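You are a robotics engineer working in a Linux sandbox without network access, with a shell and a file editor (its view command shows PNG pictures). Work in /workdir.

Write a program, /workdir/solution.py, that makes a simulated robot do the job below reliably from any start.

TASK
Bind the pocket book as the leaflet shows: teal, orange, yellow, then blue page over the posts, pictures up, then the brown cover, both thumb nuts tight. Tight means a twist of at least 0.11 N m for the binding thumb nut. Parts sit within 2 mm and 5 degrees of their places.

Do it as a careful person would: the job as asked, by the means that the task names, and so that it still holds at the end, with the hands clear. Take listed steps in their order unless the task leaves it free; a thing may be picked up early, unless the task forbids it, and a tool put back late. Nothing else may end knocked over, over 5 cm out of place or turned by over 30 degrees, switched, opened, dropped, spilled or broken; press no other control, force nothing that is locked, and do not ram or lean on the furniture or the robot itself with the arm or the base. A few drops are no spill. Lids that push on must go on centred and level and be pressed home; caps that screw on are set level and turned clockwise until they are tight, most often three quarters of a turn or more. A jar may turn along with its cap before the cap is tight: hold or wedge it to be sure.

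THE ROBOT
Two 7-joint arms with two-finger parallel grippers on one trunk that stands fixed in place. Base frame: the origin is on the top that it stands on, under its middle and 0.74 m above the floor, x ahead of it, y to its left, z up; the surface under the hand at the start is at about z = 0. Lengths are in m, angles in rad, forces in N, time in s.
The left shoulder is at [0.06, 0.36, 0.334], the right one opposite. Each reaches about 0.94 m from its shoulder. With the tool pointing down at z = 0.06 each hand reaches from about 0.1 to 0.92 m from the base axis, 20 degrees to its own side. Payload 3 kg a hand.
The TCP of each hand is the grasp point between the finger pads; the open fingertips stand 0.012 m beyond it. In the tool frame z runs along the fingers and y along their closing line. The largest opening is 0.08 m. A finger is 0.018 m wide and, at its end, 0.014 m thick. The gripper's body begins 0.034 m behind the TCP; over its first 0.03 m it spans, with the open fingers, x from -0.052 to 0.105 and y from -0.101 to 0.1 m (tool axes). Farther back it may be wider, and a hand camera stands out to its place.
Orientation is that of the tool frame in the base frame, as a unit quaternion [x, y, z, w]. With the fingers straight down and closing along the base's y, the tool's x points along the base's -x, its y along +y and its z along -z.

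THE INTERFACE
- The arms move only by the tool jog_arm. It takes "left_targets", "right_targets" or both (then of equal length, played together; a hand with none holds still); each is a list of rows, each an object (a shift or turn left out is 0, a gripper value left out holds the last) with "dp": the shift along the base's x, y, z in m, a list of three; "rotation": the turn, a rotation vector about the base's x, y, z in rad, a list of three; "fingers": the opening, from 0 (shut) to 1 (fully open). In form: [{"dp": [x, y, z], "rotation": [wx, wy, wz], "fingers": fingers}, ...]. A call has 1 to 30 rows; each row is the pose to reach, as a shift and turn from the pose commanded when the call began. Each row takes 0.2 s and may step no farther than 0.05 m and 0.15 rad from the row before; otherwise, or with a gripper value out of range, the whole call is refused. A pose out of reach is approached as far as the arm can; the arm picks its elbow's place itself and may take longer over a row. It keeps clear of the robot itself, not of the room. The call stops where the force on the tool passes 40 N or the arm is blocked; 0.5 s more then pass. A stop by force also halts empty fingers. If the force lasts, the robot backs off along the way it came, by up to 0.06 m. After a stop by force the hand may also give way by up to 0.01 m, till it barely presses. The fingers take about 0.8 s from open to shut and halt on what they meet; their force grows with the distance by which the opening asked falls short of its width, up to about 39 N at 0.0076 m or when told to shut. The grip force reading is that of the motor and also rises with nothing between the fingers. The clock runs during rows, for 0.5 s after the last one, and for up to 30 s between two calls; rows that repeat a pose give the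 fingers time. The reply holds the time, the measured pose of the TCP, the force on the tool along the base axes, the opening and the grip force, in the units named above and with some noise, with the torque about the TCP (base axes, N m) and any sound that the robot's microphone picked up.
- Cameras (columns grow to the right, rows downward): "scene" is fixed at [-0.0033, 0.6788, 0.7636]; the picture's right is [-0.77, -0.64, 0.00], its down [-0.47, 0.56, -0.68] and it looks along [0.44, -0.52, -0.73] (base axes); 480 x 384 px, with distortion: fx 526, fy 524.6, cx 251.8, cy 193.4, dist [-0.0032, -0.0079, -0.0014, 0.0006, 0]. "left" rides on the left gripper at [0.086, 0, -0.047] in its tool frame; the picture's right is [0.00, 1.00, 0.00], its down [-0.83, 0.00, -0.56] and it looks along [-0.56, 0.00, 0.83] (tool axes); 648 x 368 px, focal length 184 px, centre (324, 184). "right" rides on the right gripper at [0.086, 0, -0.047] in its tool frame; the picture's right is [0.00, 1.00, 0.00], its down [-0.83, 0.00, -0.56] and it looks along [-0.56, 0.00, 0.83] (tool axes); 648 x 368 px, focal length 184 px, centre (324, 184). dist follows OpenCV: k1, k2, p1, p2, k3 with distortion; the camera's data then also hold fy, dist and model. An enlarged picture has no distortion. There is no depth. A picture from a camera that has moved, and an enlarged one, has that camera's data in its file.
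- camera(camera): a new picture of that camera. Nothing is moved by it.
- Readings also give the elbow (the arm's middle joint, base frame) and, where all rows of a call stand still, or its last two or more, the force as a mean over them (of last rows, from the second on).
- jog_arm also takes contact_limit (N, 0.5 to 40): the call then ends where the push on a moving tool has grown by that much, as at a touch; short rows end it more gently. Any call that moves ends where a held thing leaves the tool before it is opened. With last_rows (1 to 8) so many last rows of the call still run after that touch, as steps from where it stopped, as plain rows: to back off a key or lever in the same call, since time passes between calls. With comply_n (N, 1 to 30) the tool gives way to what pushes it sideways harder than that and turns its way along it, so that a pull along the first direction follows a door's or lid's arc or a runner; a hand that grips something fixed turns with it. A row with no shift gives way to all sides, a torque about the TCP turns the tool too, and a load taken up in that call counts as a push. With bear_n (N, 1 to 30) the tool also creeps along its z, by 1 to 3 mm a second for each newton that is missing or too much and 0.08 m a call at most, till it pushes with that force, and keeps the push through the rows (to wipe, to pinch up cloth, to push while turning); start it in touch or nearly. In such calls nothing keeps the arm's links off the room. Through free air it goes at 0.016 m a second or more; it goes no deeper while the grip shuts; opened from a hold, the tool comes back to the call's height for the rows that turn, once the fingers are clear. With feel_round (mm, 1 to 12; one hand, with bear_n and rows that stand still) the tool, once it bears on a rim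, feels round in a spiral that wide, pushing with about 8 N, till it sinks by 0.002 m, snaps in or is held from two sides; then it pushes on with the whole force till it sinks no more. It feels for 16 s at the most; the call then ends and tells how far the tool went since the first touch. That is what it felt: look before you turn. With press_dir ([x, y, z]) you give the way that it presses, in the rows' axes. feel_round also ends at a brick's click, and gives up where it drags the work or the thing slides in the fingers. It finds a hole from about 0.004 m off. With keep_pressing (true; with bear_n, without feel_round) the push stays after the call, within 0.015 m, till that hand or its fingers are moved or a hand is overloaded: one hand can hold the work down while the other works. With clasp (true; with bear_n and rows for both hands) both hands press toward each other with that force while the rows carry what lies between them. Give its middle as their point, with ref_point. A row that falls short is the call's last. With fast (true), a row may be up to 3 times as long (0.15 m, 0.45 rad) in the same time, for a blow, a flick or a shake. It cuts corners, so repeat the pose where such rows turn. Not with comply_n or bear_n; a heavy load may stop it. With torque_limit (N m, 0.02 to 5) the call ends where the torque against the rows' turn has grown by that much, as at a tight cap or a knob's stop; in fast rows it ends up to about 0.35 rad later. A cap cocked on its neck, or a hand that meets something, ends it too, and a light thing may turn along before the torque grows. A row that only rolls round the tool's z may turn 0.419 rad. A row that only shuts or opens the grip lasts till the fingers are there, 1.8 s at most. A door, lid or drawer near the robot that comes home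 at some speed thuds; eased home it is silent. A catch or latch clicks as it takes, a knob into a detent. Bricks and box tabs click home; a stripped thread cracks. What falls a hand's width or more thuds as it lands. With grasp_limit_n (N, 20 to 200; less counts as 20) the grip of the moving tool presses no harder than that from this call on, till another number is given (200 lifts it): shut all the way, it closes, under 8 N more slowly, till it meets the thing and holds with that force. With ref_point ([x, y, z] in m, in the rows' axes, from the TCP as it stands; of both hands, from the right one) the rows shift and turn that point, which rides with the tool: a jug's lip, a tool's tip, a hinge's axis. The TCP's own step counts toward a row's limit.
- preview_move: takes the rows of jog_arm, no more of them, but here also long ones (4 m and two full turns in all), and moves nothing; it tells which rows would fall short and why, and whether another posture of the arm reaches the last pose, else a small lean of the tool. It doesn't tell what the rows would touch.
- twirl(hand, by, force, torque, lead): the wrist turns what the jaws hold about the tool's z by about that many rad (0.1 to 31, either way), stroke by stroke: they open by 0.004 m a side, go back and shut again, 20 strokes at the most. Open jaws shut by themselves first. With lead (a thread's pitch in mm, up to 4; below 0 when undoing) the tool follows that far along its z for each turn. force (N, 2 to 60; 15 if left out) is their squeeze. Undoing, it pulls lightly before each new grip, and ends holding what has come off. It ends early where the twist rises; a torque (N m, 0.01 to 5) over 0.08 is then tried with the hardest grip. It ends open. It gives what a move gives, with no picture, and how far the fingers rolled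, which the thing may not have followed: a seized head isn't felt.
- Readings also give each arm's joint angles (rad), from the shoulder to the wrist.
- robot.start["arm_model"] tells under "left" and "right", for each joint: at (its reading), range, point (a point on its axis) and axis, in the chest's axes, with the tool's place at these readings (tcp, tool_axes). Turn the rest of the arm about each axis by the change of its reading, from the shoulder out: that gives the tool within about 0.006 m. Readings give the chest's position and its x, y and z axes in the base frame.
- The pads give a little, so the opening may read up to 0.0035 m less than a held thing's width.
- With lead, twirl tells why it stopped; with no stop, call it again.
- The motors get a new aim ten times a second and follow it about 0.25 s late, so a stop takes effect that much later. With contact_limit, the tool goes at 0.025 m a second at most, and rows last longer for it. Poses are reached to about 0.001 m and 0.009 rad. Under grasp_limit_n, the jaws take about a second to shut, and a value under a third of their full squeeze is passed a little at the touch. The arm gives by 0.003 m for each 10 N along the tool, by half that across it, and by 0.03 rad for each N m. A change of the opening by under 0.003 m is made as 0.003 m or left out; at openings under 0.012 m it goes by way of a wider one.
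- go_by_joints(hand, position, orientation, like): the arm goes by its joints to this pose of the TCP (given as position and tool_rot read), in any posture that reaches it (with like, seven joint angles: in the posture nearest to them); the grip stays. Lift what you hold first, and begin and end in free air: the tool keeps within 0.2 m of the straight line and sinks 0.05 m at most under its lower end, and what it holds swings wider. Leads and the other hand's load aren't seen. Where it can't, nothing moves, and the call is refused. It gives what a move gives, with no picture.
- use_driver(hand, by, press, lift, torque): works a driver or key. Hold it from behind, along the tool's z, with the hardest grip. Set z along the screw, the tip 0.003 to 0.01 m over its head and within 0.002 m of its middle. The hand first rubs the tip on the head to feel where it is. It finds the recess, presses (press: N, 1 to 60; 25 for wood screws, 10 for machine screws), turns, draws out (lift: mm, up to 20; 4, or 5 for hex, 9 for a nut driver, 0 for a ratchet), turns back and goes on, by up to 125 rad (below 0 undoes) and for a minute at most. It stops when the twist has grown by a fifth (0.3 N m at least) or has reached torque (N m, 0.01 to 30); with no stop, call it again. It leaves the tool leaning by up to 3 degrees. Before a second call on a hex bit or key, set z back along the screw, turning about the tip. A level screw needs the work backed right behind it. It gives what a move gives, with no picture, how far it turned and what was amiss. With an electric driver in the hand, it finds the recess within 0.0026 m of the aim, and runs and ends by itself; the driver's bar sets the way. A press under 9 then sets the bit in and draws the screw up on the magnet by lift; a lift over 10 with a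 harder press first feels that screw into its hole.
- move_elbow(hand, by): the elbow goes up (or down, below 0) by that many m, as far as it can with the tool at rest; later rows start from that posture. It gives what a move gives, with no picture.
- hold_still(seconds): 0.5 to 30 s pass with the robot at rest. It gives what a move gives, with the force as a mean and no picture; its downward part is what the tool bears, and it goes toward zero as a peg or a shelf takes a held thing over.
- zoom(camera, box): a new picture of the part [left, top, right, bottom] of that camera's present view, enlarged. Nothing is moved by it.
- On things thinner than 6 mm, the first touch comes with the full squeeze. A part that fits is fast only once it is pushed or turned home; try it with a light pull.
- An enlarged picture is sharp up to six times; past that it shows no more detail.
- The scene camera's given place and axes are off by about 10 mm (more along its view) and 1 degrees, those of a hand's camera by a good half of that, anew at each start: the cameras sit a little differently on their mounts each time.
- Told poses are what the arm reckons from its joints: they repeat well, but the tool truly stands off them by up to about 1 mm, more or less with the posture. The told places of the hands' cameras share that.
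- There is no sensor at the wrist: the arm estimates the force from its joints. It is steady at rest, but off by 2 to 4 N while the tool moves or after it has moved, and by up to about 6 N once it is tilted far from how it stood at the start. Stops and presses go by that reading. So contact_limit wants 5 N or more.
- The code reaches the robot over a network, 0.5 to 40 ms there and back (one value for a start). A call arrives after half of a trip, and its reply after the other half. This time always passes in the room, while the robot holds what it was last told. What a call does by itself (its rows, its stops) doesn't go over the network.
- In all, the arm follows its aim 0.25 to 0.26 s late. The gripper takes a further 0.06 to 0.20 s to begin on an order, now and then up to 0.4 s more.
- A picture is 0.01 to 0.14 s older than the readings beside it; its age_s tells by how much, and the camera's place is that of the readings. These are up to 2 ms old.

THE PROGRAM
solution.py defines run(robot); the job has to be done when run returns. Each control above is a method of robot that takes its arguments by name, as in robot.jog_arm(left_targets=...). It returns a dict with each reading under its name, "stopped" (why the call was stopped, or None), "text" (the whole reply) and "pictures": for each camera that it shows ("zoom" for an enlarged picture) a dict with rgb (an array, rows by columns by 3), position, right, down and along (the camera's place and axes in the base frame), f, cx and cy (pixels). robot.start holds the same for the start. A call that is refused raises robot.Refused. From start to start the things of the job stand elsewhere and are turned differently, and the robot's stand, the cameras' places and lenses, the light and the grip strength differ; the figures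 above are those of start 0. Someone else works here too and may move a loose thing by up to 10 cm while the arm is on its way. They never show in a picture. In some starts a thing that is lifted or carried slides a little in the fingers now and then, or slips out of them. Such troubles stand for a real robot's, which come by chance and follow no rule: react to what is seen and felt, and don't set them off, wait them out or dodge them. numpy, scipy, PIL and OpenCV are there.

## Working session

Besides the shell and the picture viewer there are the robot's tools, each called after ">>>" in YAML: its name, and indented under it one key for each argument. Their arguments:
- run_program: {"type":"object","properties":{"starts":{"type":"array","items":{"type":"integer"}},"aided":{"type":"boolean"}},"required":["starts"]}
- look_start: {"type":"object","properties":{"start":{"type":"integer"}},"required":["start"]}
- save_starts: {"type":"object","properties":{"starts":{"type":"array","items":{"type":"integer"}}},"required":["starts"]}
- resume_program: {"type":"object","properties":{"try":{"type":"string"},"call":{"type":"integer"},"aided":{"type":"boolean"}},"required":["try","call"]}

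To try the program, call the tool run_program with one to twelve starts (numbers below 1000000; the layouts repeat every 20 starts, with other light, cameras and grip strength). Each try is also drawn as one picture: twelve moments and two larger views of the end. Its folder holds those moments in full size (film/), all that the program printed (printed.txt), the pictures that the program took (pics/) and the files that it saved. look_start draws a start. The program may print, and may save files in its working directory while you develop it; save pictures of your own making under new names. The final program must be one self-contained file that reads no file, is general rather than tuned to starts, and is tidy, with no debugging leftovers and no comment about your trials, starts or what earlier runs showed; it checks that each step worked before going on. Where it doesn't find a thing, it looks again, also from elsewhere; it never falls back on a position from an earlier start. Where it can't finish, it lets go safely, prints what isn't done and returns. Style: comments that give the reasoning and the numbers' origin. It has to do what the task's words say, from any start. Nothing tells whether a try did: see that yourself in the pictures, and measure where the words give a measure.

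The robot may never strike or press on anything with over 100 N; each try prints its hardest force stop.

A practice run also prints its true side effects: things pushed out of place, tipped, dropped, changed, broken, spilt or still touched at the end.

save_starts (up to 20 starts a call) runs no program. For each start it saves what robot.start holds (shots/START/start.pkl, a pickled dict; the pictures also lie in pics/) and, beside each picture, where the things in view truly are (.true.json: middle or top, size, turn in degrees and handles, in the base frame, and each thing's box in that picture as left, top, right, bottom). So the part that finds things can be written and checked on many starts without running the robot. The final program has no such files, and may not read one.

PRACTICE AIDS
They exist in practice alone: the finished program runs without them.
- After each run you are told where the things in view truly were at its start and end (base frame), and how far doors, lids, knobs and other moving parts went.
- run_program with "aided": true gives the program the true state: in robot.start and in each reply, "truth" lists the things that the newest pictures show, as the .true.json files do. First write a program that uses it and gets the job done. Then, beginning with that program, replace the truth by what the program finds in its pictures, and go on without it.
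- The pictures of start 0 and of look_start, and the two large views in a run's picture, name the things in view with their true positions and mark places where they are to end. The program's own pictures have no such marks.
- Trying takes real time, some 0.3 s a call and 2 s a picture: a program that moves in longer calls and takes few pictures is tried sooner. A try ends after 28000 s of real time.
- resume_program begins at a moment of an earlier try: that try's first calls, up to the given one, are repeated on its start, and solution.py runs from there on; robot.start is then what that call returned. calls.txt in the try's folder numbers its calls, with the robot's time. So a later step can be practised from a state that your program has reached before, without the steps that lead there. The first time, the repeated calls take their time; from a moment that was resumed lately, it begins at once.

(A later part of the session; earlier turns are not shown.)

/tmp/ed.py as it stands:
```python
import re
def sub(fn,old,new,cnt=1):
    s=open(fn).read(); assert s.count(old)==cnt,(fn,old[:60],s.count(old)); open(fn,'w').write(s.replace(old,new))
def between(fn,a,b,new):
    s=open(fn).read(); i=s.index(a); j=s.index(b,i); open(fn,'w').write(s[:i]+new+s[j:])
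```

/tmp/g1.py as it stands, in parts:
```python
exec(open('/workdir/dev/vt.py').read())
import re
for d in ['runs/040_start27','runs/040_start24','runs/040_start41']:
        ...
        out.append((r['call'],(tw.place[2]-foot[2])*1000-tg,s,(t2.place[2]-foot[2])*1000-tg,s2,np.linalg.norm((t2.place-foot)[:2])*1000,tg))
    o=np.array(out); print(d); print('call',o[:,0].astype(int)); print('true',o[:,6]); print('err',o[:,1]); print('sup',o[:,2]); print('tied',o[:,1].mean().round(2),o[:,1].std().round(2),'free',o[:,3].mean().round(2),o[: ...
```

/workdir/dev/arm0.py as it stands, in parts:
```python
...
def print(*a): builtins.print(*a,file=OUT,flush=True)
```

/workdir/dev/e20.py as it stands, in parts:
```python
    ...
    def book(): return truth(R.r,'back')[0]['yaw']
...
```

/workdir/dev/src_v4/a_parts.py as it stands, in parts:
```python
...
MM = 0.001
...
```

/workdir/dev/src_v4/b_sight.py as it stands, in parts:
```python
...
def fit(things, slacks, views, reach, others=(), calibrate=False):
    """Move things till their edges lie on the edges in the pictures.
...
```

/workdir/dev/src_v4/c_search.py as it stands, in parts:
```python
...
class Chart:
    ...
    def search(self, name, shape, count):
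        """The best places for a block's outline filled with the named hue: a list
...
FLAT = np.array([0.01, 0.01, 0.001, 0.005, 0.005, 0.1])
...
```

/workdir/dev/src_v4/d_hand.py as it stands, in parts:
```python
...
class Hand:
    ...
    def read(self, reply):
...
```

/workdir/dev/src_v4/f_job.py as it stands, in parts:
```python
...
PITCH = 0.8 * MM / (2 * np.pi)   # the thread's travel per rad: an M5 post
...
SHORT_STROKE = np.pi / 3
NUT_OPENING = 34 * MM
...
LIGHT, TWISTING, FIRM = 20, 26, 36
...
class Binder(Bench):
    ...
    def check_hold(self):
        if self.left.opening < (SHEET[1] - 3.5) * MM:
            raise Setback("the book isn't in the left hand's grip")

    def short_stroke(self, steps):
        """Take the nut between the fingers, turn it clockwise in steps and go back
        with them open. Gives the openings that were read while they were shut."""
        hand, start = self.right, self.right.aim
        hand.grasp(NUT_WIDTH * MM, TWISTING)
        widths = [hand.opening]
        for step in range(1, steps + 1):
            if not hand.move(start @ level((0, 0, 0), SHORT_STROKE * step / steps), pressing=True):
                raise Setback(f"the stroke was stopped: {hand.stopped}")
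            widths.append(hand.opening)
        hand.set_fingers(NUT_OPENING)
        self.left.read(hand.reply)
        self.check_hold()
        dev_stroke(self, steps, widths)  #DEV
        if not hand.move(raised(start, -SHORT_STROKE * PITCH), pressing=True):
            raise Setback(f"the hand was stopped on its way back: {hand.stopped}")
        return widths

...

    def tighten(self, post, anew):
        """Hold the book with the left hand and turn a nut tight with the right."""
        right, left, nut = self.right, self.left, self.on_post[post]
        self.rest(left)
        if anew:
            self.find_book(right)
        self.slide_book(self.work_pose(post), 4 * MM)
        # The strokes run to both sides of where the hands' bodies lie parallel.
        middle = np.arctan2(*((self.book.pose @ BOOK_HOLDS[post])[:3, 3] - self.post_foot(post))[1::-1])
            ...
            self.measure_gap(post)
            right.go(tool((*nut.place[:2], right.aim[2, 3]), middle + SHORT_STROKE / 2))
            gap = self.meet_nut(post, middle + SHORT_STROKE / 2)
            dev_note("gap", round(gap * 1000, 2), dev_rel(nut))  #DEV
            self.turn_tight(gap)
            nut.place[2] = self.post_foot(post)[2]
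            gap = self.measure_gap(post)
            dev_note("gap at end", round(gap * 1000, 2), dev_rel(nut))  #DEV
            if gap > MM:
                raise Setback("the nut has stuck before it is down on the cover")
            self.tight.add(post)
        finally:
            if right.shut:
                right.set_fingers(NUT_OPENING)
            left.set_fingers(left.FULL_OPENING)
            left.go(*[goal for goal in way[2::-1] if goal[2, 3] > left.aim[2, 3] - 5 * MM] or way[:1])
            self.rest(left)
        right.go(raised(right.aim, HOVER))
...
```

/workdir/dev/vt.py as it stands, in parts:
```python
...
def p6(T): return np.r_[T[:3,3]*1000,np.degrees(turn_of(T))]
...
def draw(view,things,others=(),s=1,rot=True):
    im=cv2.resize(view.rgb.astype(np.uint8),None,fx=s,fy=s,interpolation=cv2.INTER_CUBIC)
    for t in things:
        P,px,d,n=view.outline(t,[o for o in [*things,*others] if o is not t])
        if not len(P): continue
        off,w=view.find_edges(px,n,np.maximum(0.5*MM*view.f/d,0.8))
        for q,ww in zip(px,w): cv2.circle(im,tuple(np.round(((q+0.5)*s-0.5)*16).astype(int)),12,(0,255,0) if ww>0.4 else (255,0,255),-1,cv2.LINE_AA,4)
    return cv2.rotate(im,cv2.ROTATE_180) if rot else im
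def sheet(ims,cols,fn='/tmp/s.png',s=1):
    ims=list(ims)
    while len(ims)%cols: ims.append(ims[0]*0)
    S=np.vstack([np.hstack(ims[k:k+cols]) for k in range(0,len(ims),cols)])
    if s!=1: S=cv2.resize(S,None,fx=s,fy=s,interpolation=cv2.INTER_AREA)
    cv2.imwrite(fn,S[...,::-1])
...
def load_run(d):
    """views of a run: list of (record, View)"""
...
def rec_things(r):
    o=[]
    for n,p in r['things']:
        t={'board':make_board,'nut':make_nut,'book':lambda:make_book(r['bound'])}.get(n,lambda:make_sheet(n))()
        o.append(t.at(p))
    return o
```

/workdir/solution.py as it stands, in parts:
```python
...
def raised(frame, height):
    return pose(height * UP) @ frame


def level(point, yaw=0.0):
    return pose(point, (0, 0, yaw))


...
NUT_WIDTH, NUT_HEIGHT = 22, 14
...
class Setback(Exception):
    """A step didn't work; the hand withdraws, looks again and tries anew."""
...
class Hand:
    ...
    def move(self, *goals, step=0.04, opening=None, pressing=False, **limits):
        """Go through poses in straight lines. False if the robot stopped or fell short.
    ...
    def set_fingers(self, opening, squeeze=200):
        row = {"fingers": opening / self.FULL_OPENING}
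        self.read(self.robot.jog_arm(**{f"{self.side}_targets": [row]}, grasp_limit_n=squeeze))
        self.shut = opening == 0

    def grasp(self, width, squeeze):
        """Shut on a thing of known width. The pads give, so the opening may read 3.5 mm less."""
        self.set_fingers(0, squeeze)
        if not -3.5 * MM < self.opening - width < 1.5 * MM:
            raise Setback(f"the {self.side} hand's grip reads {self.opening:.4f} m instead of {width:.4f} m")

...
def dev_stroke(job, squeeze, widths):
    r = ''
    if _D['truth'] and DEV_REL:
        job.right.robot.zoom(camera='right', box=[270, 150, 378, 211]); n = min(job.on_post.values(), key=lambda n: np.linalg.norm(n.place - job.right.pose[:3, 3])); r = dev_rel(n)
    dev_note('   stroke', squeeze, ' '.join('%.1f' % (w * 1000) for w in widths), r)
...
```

```bash
cd /workdir; grep -h "SOUND" runs/041*/dbg.txt | head; sed -i "s#for d in \[.*\]:#for d in sorted(glob.glob('runs/041_start*')):#; s#print('sup',o\[:,2\]);#print('free',o[:,3]); print('xy',o[:,5]);#; s#print('call',o\[:,0\].astype(int)); ##" /tmp/g1.py; sed -i "s#^import re#np.set_printoptions(precision=1,linewidth=330)#" /tmp/g1.py; python3 /tmp/g1.py; for s in 61 78 26 28; do grep " gap [0-9-]" runs/041_start$s/dbg.txt | awk '{printf "%s ", $4}'; echo; done
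```

```text
runs/041_start26
true [ 5.  4.  4.  3.  3.  3.  3.  2.  2.  2.  2.  1.  1.  1.  1.  5.  4.  4.  3.  3.  3.  3.  2.  2.  2.  2.  1.  1.  1.  1.  0.  0.  1.  1.  1.  0.  0.  0.  0. -1.  0. -1. -1. -1.  0. -1. -1. -1.]
err [-0.3  0.8  0.1  1.2  0.5  0.7  0.   1.   0.2  0.4 -0.3  0.9  0.2  0.3 -0.4 -0.3  0.   0.2  0.6  0.8 -0.   0.2  0.5  0.7  0.2  0.3  0.9  0.9 -0.   0.2  0.3  0.9  0.3  0.2  0.   0.1  1.4  1.2  2.   2.5  0.3  1.1  2.1  2.3  0.   0.7  0.6  0.6]
free [-0.4  0.7 -0.1  1.   0.5  0.6  0.1  0.8  0.1  0.2 -0.3  0.8  0.2  0.1 -0.4 -0.7 -0.1 -0.1  0.4  0.5 -0.2 -0.1  0.4  0.3  0.1 -0.1  0.8  0.6 -0.1 -0.3  0.4  0.5  0.3  0.3  0.3  0.3  1.3  1.2  2.   2.9  0.5  1.4  2.9  3.1  0.1  0.9  0.8  0.7]
xy [0.6 0.5 0.7 0.5 0.6 0.5 0.6 0.6 0.8 0.8 0.7 0.5 0.7 0.7 0.7 0.8 0.2 0.8 0.5 0.7 0.4 0.9 0.3 1.  0.3 1.  0.2 0.9 0.3 0.9 0.1 0.9 0.7 0.9 0.8 0.5 0.9 0.9 0.2 0.7 0.4 0.6 1.3 1.5 0.5 0.6 0.5 0.4]
tied 0.57 0.65 free 0.53 0.81 sup 0.76 xy 1.51
runs/041_start28
true [ 5.  4.  4.  3.  3.  3.  3.  2.  2.  2.  2.  1.  1.  5.  4.  4.  3.  3.  3.  3.  2.  2.  2.  2.  1.  1.  1.  1.  1.  1.  1. -1.  1.  1.  1. -1.  0. -1. -1. -1.]
err [-0.7  0.  -0.2  0.4  0.2 -0.1 -0.3  0.2 -0.1 -0.3 -0.6  0.1 -0.2 -0.3  0.1  0.2  0.8  0.5  0.3  0.   0.9  0.4  0.3 -0.   0.7  0.4  0.2 -0.   0.9  1.1  0.8  1.1 -0.  -0.1  0.3  1.6  0.5  0.9  1.   1. ]
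free [-0.3  0.   0.3  0.5  0.6 -0.1  0.2  0.3  0.3 -0.3 -0.2  0.2  0.2 -0.6 -0.2 -0.1  0.6  0.3 -0.1 -0.2  0.7  0.3  0.2 -0.4  0.4  0.3  0.1 -0.2  1.   1.1  0.6  1.2 -0.  -0.1  0.4  2.1  0.7  0.8  0.9  1. ]
xy [0.7 0.5 0.8 0.5 0.7 0.5 0.8 0.5 0.6 0.7 0.7 0.5 0.7 0.5 0.5 0.7 0.5 0.7 0.7 0.7 0.5 0.7 0.3 0.8 0.5 0.7 0.3 0.6 0.2 0.4 0.7 0.2 0.4 0.5 0.3 0.6 0.5 0.4 0.4 0.3]
tied 0.29 0.51 free 0.31 0.52 sup 0.7 xy 0.84
runs/041_start61
true [ 5.  4.  4.  4.  4.  3.  3.  2.  2.  2.  2.  1.  1.  1.  1.  0.  0.  5.  4.  4.  3.  3.  3.  3.  2.  2.  2.  2.  1.  1.  1.  1.  0.  0.  0. -1.  1.  1.  1. -1.  0. -1. -1. -1.]
err [ 0.3  0.4  0.7 -0.1  0.2  0.3  0.6  0.6  0.9  0.1  0.3  0.6  0.9  0.   0.4  0.3  0.9 -0.2 -0.3  0.1  0.3  0.6 -0.3  0.1  0.3  0.5 -0.3  0.   0.   0.5 -0.2 -0.   1.   1.4  0.7  1.3 -0.2 -0.1  0.2  1.2  0.5  1.3  1.4  1.4]
free [ 0.3  0.9  0.6  0.3  0.2  0.8  0.6  1.1  0.8  0.5  0.3  1.1  0.9  0.6  0.3  0.4  0.8 -0.4 -0.3  0.1  0.4  0.5 -0.2  0.   0.4  0.5 -0.2 -0.1  0.3  0.3 -0.1 -0.1  1.   1.8  0.6  1.3  0.3  0.3  0.4  1.7  0.6  1.1  1.3  1.5]
xy [0.2 0.9 0.3 0.9 0.2 0.8 0.1 0.9 0.3 0.8 0.2 0.9 0.2 1.1 0.2 0.5 0.4 0.6 0.1 0.4 0.3 0.5 0.4 0.5 0.4 0.4 0.5 0.6 0.5 0.6 0.5 0.4 0.3 0.7 0.8 0.1 0.8 0.9 0.7 1.  0.4 0.5 0.2 0.2]
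tied 0.42 0.5 free 0.54 0.51 sup 0.72 xy 1.1
runs/041_start78
true [ 5.  4.  4.  3.  3.  3.  3.  2.  2.  2.  2.  1.  1.  1.  1.  0.  0.  5.  4.  4.  3.  3.  3.  3.  2.  2.  2.  2.  1.  1.  1.  1.  0.  0.  0. -1.  1.  1.  1. -1.  0. -1. -1. -1.]
err [ 0.2  0.6  0.7  1.   1.1  0.2  0.3  0.6  0.6  0.1  0.1  0.5  0.6  0.1  0.1  0.7  0.8 -0.5  0.   0.1  0.5  0.4 -0.2 -0.1  0.4  0.4 -0.2 -0.1  0.2  0.3 -0.4 -0.2  0.6  0.6  0.6  0.8 -0.1 -0.3  0.2  1.3  0.1  0.7  0.8  0.9]
free [ 0.2  1.   0.7  1.4  1.2  0.5  0.4  1.   0.8  0.4  0.3  1.   0.6  0.4  0.2  0.6  0.9 -0.4  0.2  0.1  0.7  0.4  0.1  0.   0.5  0.4  0.1 -0.1  0.3  0.4 -0.3 -0.3  0.9  0.5  0.5  0.9 -0.3 -0.4  0.2  1.7  0.5  1.1  0.9  1. ]
xy [0.2 0.7 0.3 0.8 0.3 0.6 0.3 0.7 0.3 0.6 0.3 0.9 0.2 0.5 0.1 0.2 0.2 0.6 0.7 0.5 0.9 0.5 0.8 0.5 0.8 0.5 0.8 0.5 0.7 0.5 0.7 0.6 0.6 0.3 0.3 0.5 0.6 0.4 0.4 0.9 0.8 0.7 0.2 0.3]
tied 0.34 0.41 free 0.48 0.48 sup 0.68 xy 0.89
5.31 4.57 4.04 3.49 2.77 2.2 1.75 1.2 0.6 4.79 3.95 3.49 2.9 2.41 1.91 1.28 0.89 0.68 1.13 0.35 
5.21 4.64 4.05 3.26 2.64 2.12 1.58 1.13 0.72 4.49 4.13 3.49 2.9 2.4 1.93 1.36 0.73 0.63 1.11 -0.2 
4.78 4.45 3.88 3.36 2.65 2.12 1.59 0.99 4.75 4.25 3.87 3.17 2.69 2.33 1.95 1.14 0.64 1.03 1.97 1.01 -0.38 
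4.32 3.9 3.32 2.8 2.07 1.54 0.94 4.7 4.15 3.67 3.17 2.65 2.12 1.55 1.08 1.73 1.31 -0.02 
```

```bash
cd /workdir; cat > /tmp/g2.py <<'E'
exec(open('/workdir/dev/vt.py').read())
V=load_run('runs/041_start26'); ims=[]
for r,v in V:
    if r['call'] in (599,600,644,645):
        T=rec_things(r); book=[t for t in T if t.name=='book'][0]; nuts=[t for t in T if t.name=='nut']
        if r['opening']<.03: continue
        nut=min(nuts,key=lambda n:np.linalg.norm(n.place-r['tool'][:3,3]))
        print(r['call'],p6(book.pose),p6(nut.pose),p6(r['tool']))
        fit([book],[FLAT],[v],3*MM,nuts); print('  ',p6(book.pose),[ (t['name'][:10],t['centre'],t['tilt']) for t in r['truth'] if 'cover' in t['name'] or 'nut' in t['name']])
        fit([nut],[np.array([MM,MM,2*MM,.03,.03,.01])],[v],2*MM,[book]); print('  ',p6(nut.pose))
        ims.append(draw(v,[book,*nuts],s=1.5))
sheet(ims[:1],1)
E
python3 /tmp/g2.py; grep -v "posts \[\|preview" runs/041_start26/dbg.txt | awk '$1>=487 && $1<=515 || $1==600' | cut -c1-200
```

```text
600 [ 239.42   27.06   18.      0.06    0.93 -162.16] [207.77  -0.67  37.64   0.28  -0.8    0.  ] [207.9   -1.6   57.6  -86.42 157.9   -0.18]
   [ 239.77   27.94   16.69   -0.16    1.79 -161.74] [('back cover', [0.239, 0.025, 0.033], 0), ('brown fron', [0.239, 0.025, 0.036], 0), ('binding th', [0.28, 0.021, 0.045], 0), ('binding th', [0.208, -0.002, 0.045], 0)]
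   [207.98  -0.88  38.17   1.09  -0.65   0.01]
645 [ 239.19   27.96   16.88   -0.13    1.47 -161.24] [208.4    0.24  36.49   1.09  -0.8    0.  ] [208.2   -0.9   56.5  -86.93 157.49  -0.18]
   [ 239.23   28.86   16.36   -0.42    2.   -161.15] [('back cover', [0.238, 0.026, 0.033], 0), ('brown fron', [0.238, 0.025, 0.036], 0), ('binding th', [0.28, 0.022, 0.045], 0), ('binding th', [0.207, -0.001, 0.045], 0)]
   [207.78  -0.36  38.1    1.02  -0.73   0.  ]
487 547.0 work pose [ 241.75   24.92   18.79   -0.     -0.   -162.81] room 10
487 547.0 book miss 97.3
490 548.5 book 0.82 moved [-0.21 -0.59  0.31 -0.48 -0.38 -0.09] book@[248.   24.4  19.    0.2   0.1  23.1] err[ 1.   0.3 -0.3] yaw 1.1 tilt 0/0
497 561.4 book 0.81 moved [ 2.38 -0.26 -0.15  0.08  0.11  0.34] book@[ 239.4   24.5   18.6    0.2   -0.1 -162.5] err[-0.6 -0.5 -0.7] yaw 1.5 tilt 0/0
497 561.4 book miss 2.6
501 568.6 book 0.81 moved [-0.64 -0.75 -0.21 -0.25 -0.19 -0.14] book@[ 239.8   25.4   18.4   -0.1    0.2 -162.6] err[-0.2  0.3 -0.9] yaw 1.4 tilt 0/0
501 568.6 track 0.74 moved [-0.05  0.1   0.46 -1.53 -1.09 -0.  ] nut@[207.9  -1.9  39.7  -1.5  -1.1  -0. ] err[-0.2 -0.7  0.7] tilt 2/0
507 582.2 pinch 52.6 [ -57.42   -0.14   23.36 -161.91   -0.05  -78.26]
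507 582.2 holding 52.6 [ 0.42 -1.24 -1.36] [0.26 0.25 0.57]
508 582.2 book 0.82 moved [ 0.35 -0.42  0.13  0.06 -0.05  0.43] book@[ 239.3   25.7   18.5   -0.2    0.1 -162.2] err[ 0.4  0.7 -0.8] yaw 0.8 tilt 0/0
508 582.2 track 0.75 moved [-0.05  0.09 -0.15 -1.46 -0.99  0.  ] nut@[207.7  -1.8  39.7  -1.5  -1.    0. ] err[-0.4 -0.6  0.7] tilt 2/0
511 584.7 book 0.73 moved [-0.51 -1.3  -0.54 -0.53  0.27  0.03] book@[ 239.4   27.1   18.     0.1    0.9 -162.2] err[ 0.4  1.9 -1.3] yaw 0.8 tilt 1/0
511 584.7 track 0.79 moved [-0.04  0.02  0.75  0.28 -0.8   0.  ] nut@[207.8  -0.7  39.6   0.3  -0.8   0. ] err[-0.3  0.3  0.6] tilt 1/0
511 584.7 gap 1.97 rel 342 nz 46 book 197
600 667.8 book 0.71 moved [-0.53 -0.43 -1.08 -0.4   0.04  0.27] book@[ 239.8   27.6   16.9    0.     1.5 -161.9] err[ 0.8  2.4 -2.4] yaw 0.1 tilt 1/0
600 667.8 track 0.78 moved [-0.02 -0.01  1.37  0.92 -0.67  0.  ] nut@[208.3  -0.4  37.8   0.9  -0.7   0. ] err[ 0.2  1.5 -0.2] tilt 1/0
600 667.8 gap at end 1.37 rel 109 nz 45 book 198
```

View /tmp/s.png

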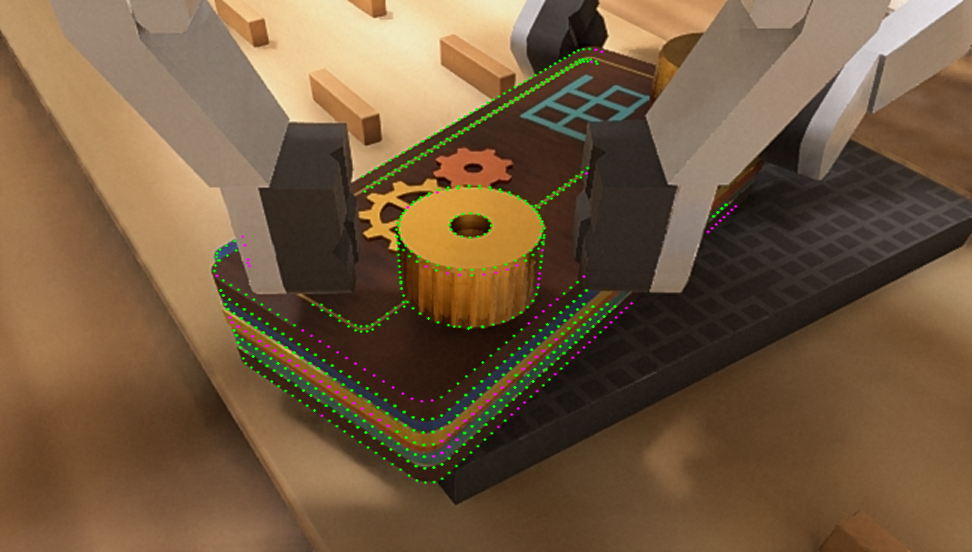

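```bash
cd /workdir; python3 - <<'E'
import glob,re
for f in sorted(glob.glob('runs/03[89]*/dbg.txt')+glob.glob('runs/04*/dbg.txt')):
    prev=None; n=0; var=[]; vals=set()
    for l in open(f):
        m=re.search(r'rel (\d+) nz',l)
        if 'pinch' in l or 'holding' in l: prev=None
        if not m: continue
        rel=int(m.group(1))
        if 'stroke' in l and prev is not None:
            w=[float(x) for x in re.findall(r'2\d\.\d',l.split('stroke')[1].split('rel')[0])]; vals|=set(w)
            d=(prev-rel)%360
            if 50<d<70:
                n+=1
                if max(w)-min(w)>.05: var.append((d,w))
        prev=rel
    if n: print(f[5:16],n,sorted(vals),var)
E
```

```text
038_start9/ 12 [20.7, 20.9, 21.2, 21.4] [(56, [21.2, 20.9])]
039_start37 37 [20.8, 20.9, 21.0, 21.1, 21.2, 21.3] [(61, [21.3, 21.2]), (60, [21.0, 20.9, 20.9, 20.9, 20.9, 20.9, 20.9, 20.9]), (61, [20.9, 20.8]), (60, [20.9, 20.8, 20.8, 20.8, 20.8, 20.8, 20.8, 20.8, 20.8]), (59, [20.9, 21.0])]
040_start24 26 [20.6, 21.0, 21.3] []
040_start27 18 [20.8, 21.1, 21.3] [(54, [20.8, 20.8, 20.8, 21.1])]
041_start26 9 [20.9, 21.1, 21.3] []
041_start28 27 [20.7, 21.0, 21.3] []
041_start61 20 [20.8, 20.9, 21.0, 21.1, 21.2] [(55, [21.0, 21.0, 20.8, 20.8])]
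041_start78 19 [20.6, 20.9, 21.2] [(59, [20.9, 20.6, 20.6, 20.6])]
```

```bash
cd /workdir
cat > /tmp/e5.py <<'E'
exec(open('/tmp/ed.py').read())
J='src/f_job.py'
between(J,"    def short_stroke(","    def tighten(",'''    def short_stroke(self):
        """Take the nut between the fingers, turn it clockwise and go back with them open.
        True if the pads slipped. They then ride over the corners between the rim's facets,
        which opens and shuts them by 0.45 mm; five steps sample that at five phases."""
        hand, start = self.right, self.right.aim
        hand.grasp(NUT_WIDTH * MM, TWISTING)
        widths = [hand.opening]
        for turn in np.linspace(0, SHORT_STROKE, 6)[1:]:
            if not hand.move(start @ level((0, 0, 0), turn), pressing=True):
                raise Setback(f"the stroke was stopped: {hand.stopped}")
            widths.append(hand.opening)
        hand.set_fingers(NUT_OPENING)
        self.left.read(hand.reply)
        self.check_hold()
        dev_stroke(self, 5, widths)  #DEV
        if not hand.move(raised(start, -SHORT_STROKE * PITCH), pressing=True):
            raise Setback(f"the hand was stopped on its way back: {hand.stopped}")
        # A nut that follows the pads may settle between them once, but doesn't both open and shut them.
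        return min(np.diff(widths).max(), -np.diff(widths).min()) > 0.12 * MM

    def turn_tight(self, gap):
        """The arm's torque reading is too coarse for 0.11 N m, so the grip serves as a torque
        limiter: the nut is turned till the pads slip in two strokes running. Should the opening
        read too coarsely to show that, it is given more strokes than its thread has left."""
        slips = []
        # The stack gives by 0.8 mm under the nut, and the gap may be 1 mm more than measured.
        for _ in range(int((gap + 3 * MM) / (SHORT_STROKE * PITCH))):
            slips.append(self.short_stroke())
            if slips[-2:] == [True, True]:
                print(f"The pads slip on the nut after {len(slips) - 2} strokes.")
                if len(slips) > 3:
                    self.tight.clear()   # the pages are squeezed further, which eases the other nut
                return

''')
sub(J,"""            if gap > MM:
                raise Setback("the nut has stuck""","""            # A crossed thread would stick 4 mm up; with the book partly hidden the gap is good to 2 mm.
            if gap > 2.5 * MM:
                raise Setback("the nut has stuck""")
E
python3 /tmp/e5.py; python3 dev/build.py final; awk 'length>112{print FILENAME": "FNR": "length}' solution.py | wc -l; awk 'length>116{print FNR": "$0}' solution.py; python3 -m pyflakes solution.py 2>&1 | head -3; python3 - <<'E'
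import ast,re,collections
s=open('/workdir/solution.py').read(); t=ast.parse(s)
names=[n.name for n in ast.walk(t) if isinstance(n,(ast.FunctionDef,ast.ClassDef))]
names+=[x.id for n in t.body if isinstance(n,ast.Assign) for tg in n.targets for x in ast.walk(tg) if isinstance(x,ast.Name)]
print('once:',[n for n in set(names) if len(re.findall(r'\b'+n+r'\b',s))<2])
attrs=collections.Counter(n.attr for n in ast.walk(t) if isinstance(n,ast.Attribute) and isinstance(n.ctx,ast.Load))
print('stored only:',{n.attr for n in ast.walk(t) if isinstance(n,ast.Attribute) and isinstance(n.ctx,ast.Store) and not attrs[n.attr]})
E
```

```text
1836 lines
42
502:             found.append((score[i, j], pose(self.points[i, j], turn_of(self.plane)) @ level((0, 0, 0), yaws[which[i, j]])))
860:             if any(part.points[:, 0].max() > back - 0.02 or part.points[:, 1].min() < side + 0.08 for part in parts):
972:         nearest = [min(views[:2], key=lambda view: abs(view.project(places[0][1][:3, 3])[0] - view.rgb.shape[1] / 2)[0])]
1098:             guesses = [raised(guess, drop * MM) @ level((0, 0, 0), yaw) for drop in (0, -10, -19) for yaw in (0, np.pi)]
1142:                 self.nuts = [twin] + [n for n in self.nuts if n is not nut and np.linalg.norm(n.place - twin.place) > 0.02]
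1198:         """Whether there is room and reach for a grip. Strained, half the berth will do, since the hand feels its way."""
1200:         if any(np.linalg.norm((goal - other)[:3, 3]) < 6 * MM and np.linalg.norm(turn_of(inverse(other) @ goal)) < 0.4
1243:         if not self.track(thing, [hand.look(thing)], slack, 2 * MM) or np.linalg.norm(thing.place - before) > 3 * MM:
1341:             options += [(cost + (9 - room) / 5, Grip(relative, (SHEET[1] + tab) * MM, (SHEET[1] + tab + 2 * room) * MM))
1391:                 if miss < 2.5 * MM and heights.max() < min(tips - 2.5 * MM, self.release_height(hand.grip) + 3 * MM):
1402:                 (1, -1), (42, 25), (0, 10, -10, 20, -20), [(0, 0), (0, 0.3), (0, 0.55), (np.pi, 0), (np.pi, -0.3)], (4, 1.5)):
1464:                 cost = (10 * abs(pitch - np.clip(pitch, *TILTS)) + 4 * (pitch != 0) + lean + 2 * roll + (3 - depth) / 2
1484:             path = [nut.at(pose(way * axes[:3, 0] + MM * UP) @ nut.pose) for way in np.arange(length, 5 * MM, -10 * MM)]
1485:             if all(twin.distance(thing) > 0 for twin in path for thing in [*self.things(nut), self.leaflet] if thing):
1489:                             for across, up, yaw, tilt in product((0, -5, 5), (-2, 2), np.arange(4) * np.pi / 2, (0, 0.3))]
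1497:         for spot in sorted(spots, key=lambda spot: np.linalg.norm(spot - HANDY) + np.linalg.norm(spot - nut.place) / 2):
1500:             for yaw in sorted(hand.bearing(spot) + np.arange(-3, 7) / 2, key=lambda y: abs(y - hand.heading(hand.aim))):
1503:                 goal = pose(spot + (self.ground(spot, nut) + 1.2 * MM - lowest) * UP - (*(goal @ hand.grip)[:2, 3], 0)) @ goal
1504:                 if hand.reaches(goal) and hand.reaches(raised(goal, 0.06)) and self.is_clear(hand, goal, NUT_OPENING, [nut]):
1516:             return pose(self.post_foot(post) + height * UP - (upright @ hand.grip)[:3, 3]) @ upright @ pose((x, y, 0))
1558:         seen = any(self.track(nut, views, np.array([play, play, 2 * MM, 0.01, 0.01, 0.01]), 2 * MM) for play in (0.05 * MM, MM))
1635:                 grip = self.pick(hand, nut, self.nut_grips, np.array([3 * MM, 3 * MM, 0.3 * MM, 0.03, 0.03, 0.01]), FIRM)
1650:             miss = np.linalg.norm((self.book.pose - goal)[:2, 3]) + 0.03 * abs(yaw_of(inverse(goal) @ self.book.pose))
1653:             grips = [grip for grip in BOOK_GRIPS if all(hand.reaches(end @ grip.pose) for end in (self.book.pose, goal))]
1656:             grip = min(grips, key=lambda grip: abs(hand.heading(self.book.pose @ grip.pose) - hand.heading(hand.aim)))
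python3.13: No module named pyflakes
once: []
stored only: {'force'}
```

```bash
cd /workdir; ls; ls src dev runs | head -100; wc -l src/*.py solution.py; awk 'length>116 {print FILENAME": "FNR": "length}' src/*.py
```

```text
dev
pics
runs
shots
solution.py
src
start0
dev:
arm0.py
build.py
cal007.pkl
coll.py
e10.py
e11.py
e12.py
e13.py
e14.py
e15.py
e16.py
e17.py
e18.py
e19.py
e20.py
e4.py
e5.py
e6.py
e7.py
e8.py
e9.py
hooks.py
kin.py
mock.py
plan.py
search.py
search2.py
sheet.py
src_v1
src_v2
src_v3
src_v4
t1.py
t10.py
t11.py
t12.py
t13.py
t14.py
t15.py
t16.py
t17.py
t18.py
t19.py
t2.py
t20.py
t21.py
t22.py
t23.py
t24.py
t25.py
t26.py
t3.py
t4.py
t5.py
t6.py
t7.py
t8.py
t9.py
vt.py
x1.py
x2.py
x3.py
x4.py
x5.py
x6.py
x7.py
x8.py
x9.py
x_nuts.py

runs:
002_start0
003_start0
004_start0
005_start0
006_start0
007_start1
007_start12
007_start15
007_start17
007_start18
007_start19
007_start6
007_start7
008_start10
008_start13
008_start3
008_start9
009_start9
010_start9
011_start9
012_start9
013_start9
014_start9
015_start9
016_start9
017_start9
018_start9
   285 src/a_parts.py
   131 src/b_sight.py
   150 src/c_search.py
   232 src/d_hand.py
   360 src/e_bench.py
   712 src/f_job.py
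  1836 solution.py
  3706 total
src/c_search.py: 86: 123
src/e_bench.py: 66: 117
src/e_bench.py: 181: 121
src/e_bench.py: 312: 120
src/e_bench.py: 358: 123
src/f_job.py: 54: 121
src/f_job.py: 56: 118
src/f_job.py: 100: 117
src/f_job.py: 200: 120
src/f_job.py: 246: 125
src/f_job.py: 252: 117
src/f_job.py: 263: 126
src/f_job.py: 326: 119
src/f_job.py: 346: 120
src/f_job.py: 347: 118
src/f_job.py: 351: 122
src/f_job.py: 359: 120
src/f_job.py: 362: 120
src/f_job.py: 365: 126
src/f_job.py: 366: 125
src/f_job.py: 379: 118
src/f_job.py: 385: 118
src/f_job.py: 423: 128
src/f_job.py: 501: 121
src/f_job.py: 516: 118
src/f_job.py: 520: 121
src/f_job.py: 523: 118
```

```bash
cd /workdir; cat dev/build.py; cat /tmp/ed.py
```

```text
"""build.py final | dev [extra.py ...] ['python line']"""
import sys,glob,os
src=''.join(open(f).read() for f in sorted(glob.glob('/workdir/src/*.py')))
if sys.argv[1]=='final': src=''.join(l for l in src.splitlines(True) if '#DEV' not in l)
else:
    src+=open('/workdir/dev/hooks.py').read()
    for a in sys.argv[2:]: src+='\n'+(open(a).read() if os.path.exists(a) else a)+'\n'
compile(src,'solution.py','exec'); open('/workdir/solution.py','w').write(src); print(len(src.splitlines()),'lines')
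import re
def sub(fn,old,new,cnt=1):
    s=open(fn).read(); assert s.count(old)==cnt,(fn,old[:60],s.count(old)); open(fn,'w').write(s.replace(old,new))
def between(fn,a,b,new):
    s=open(fn).read(); i=s.index(a); j=s.index(b,i); open(fn,'w').write(s[:i]+new+s[j:])
```

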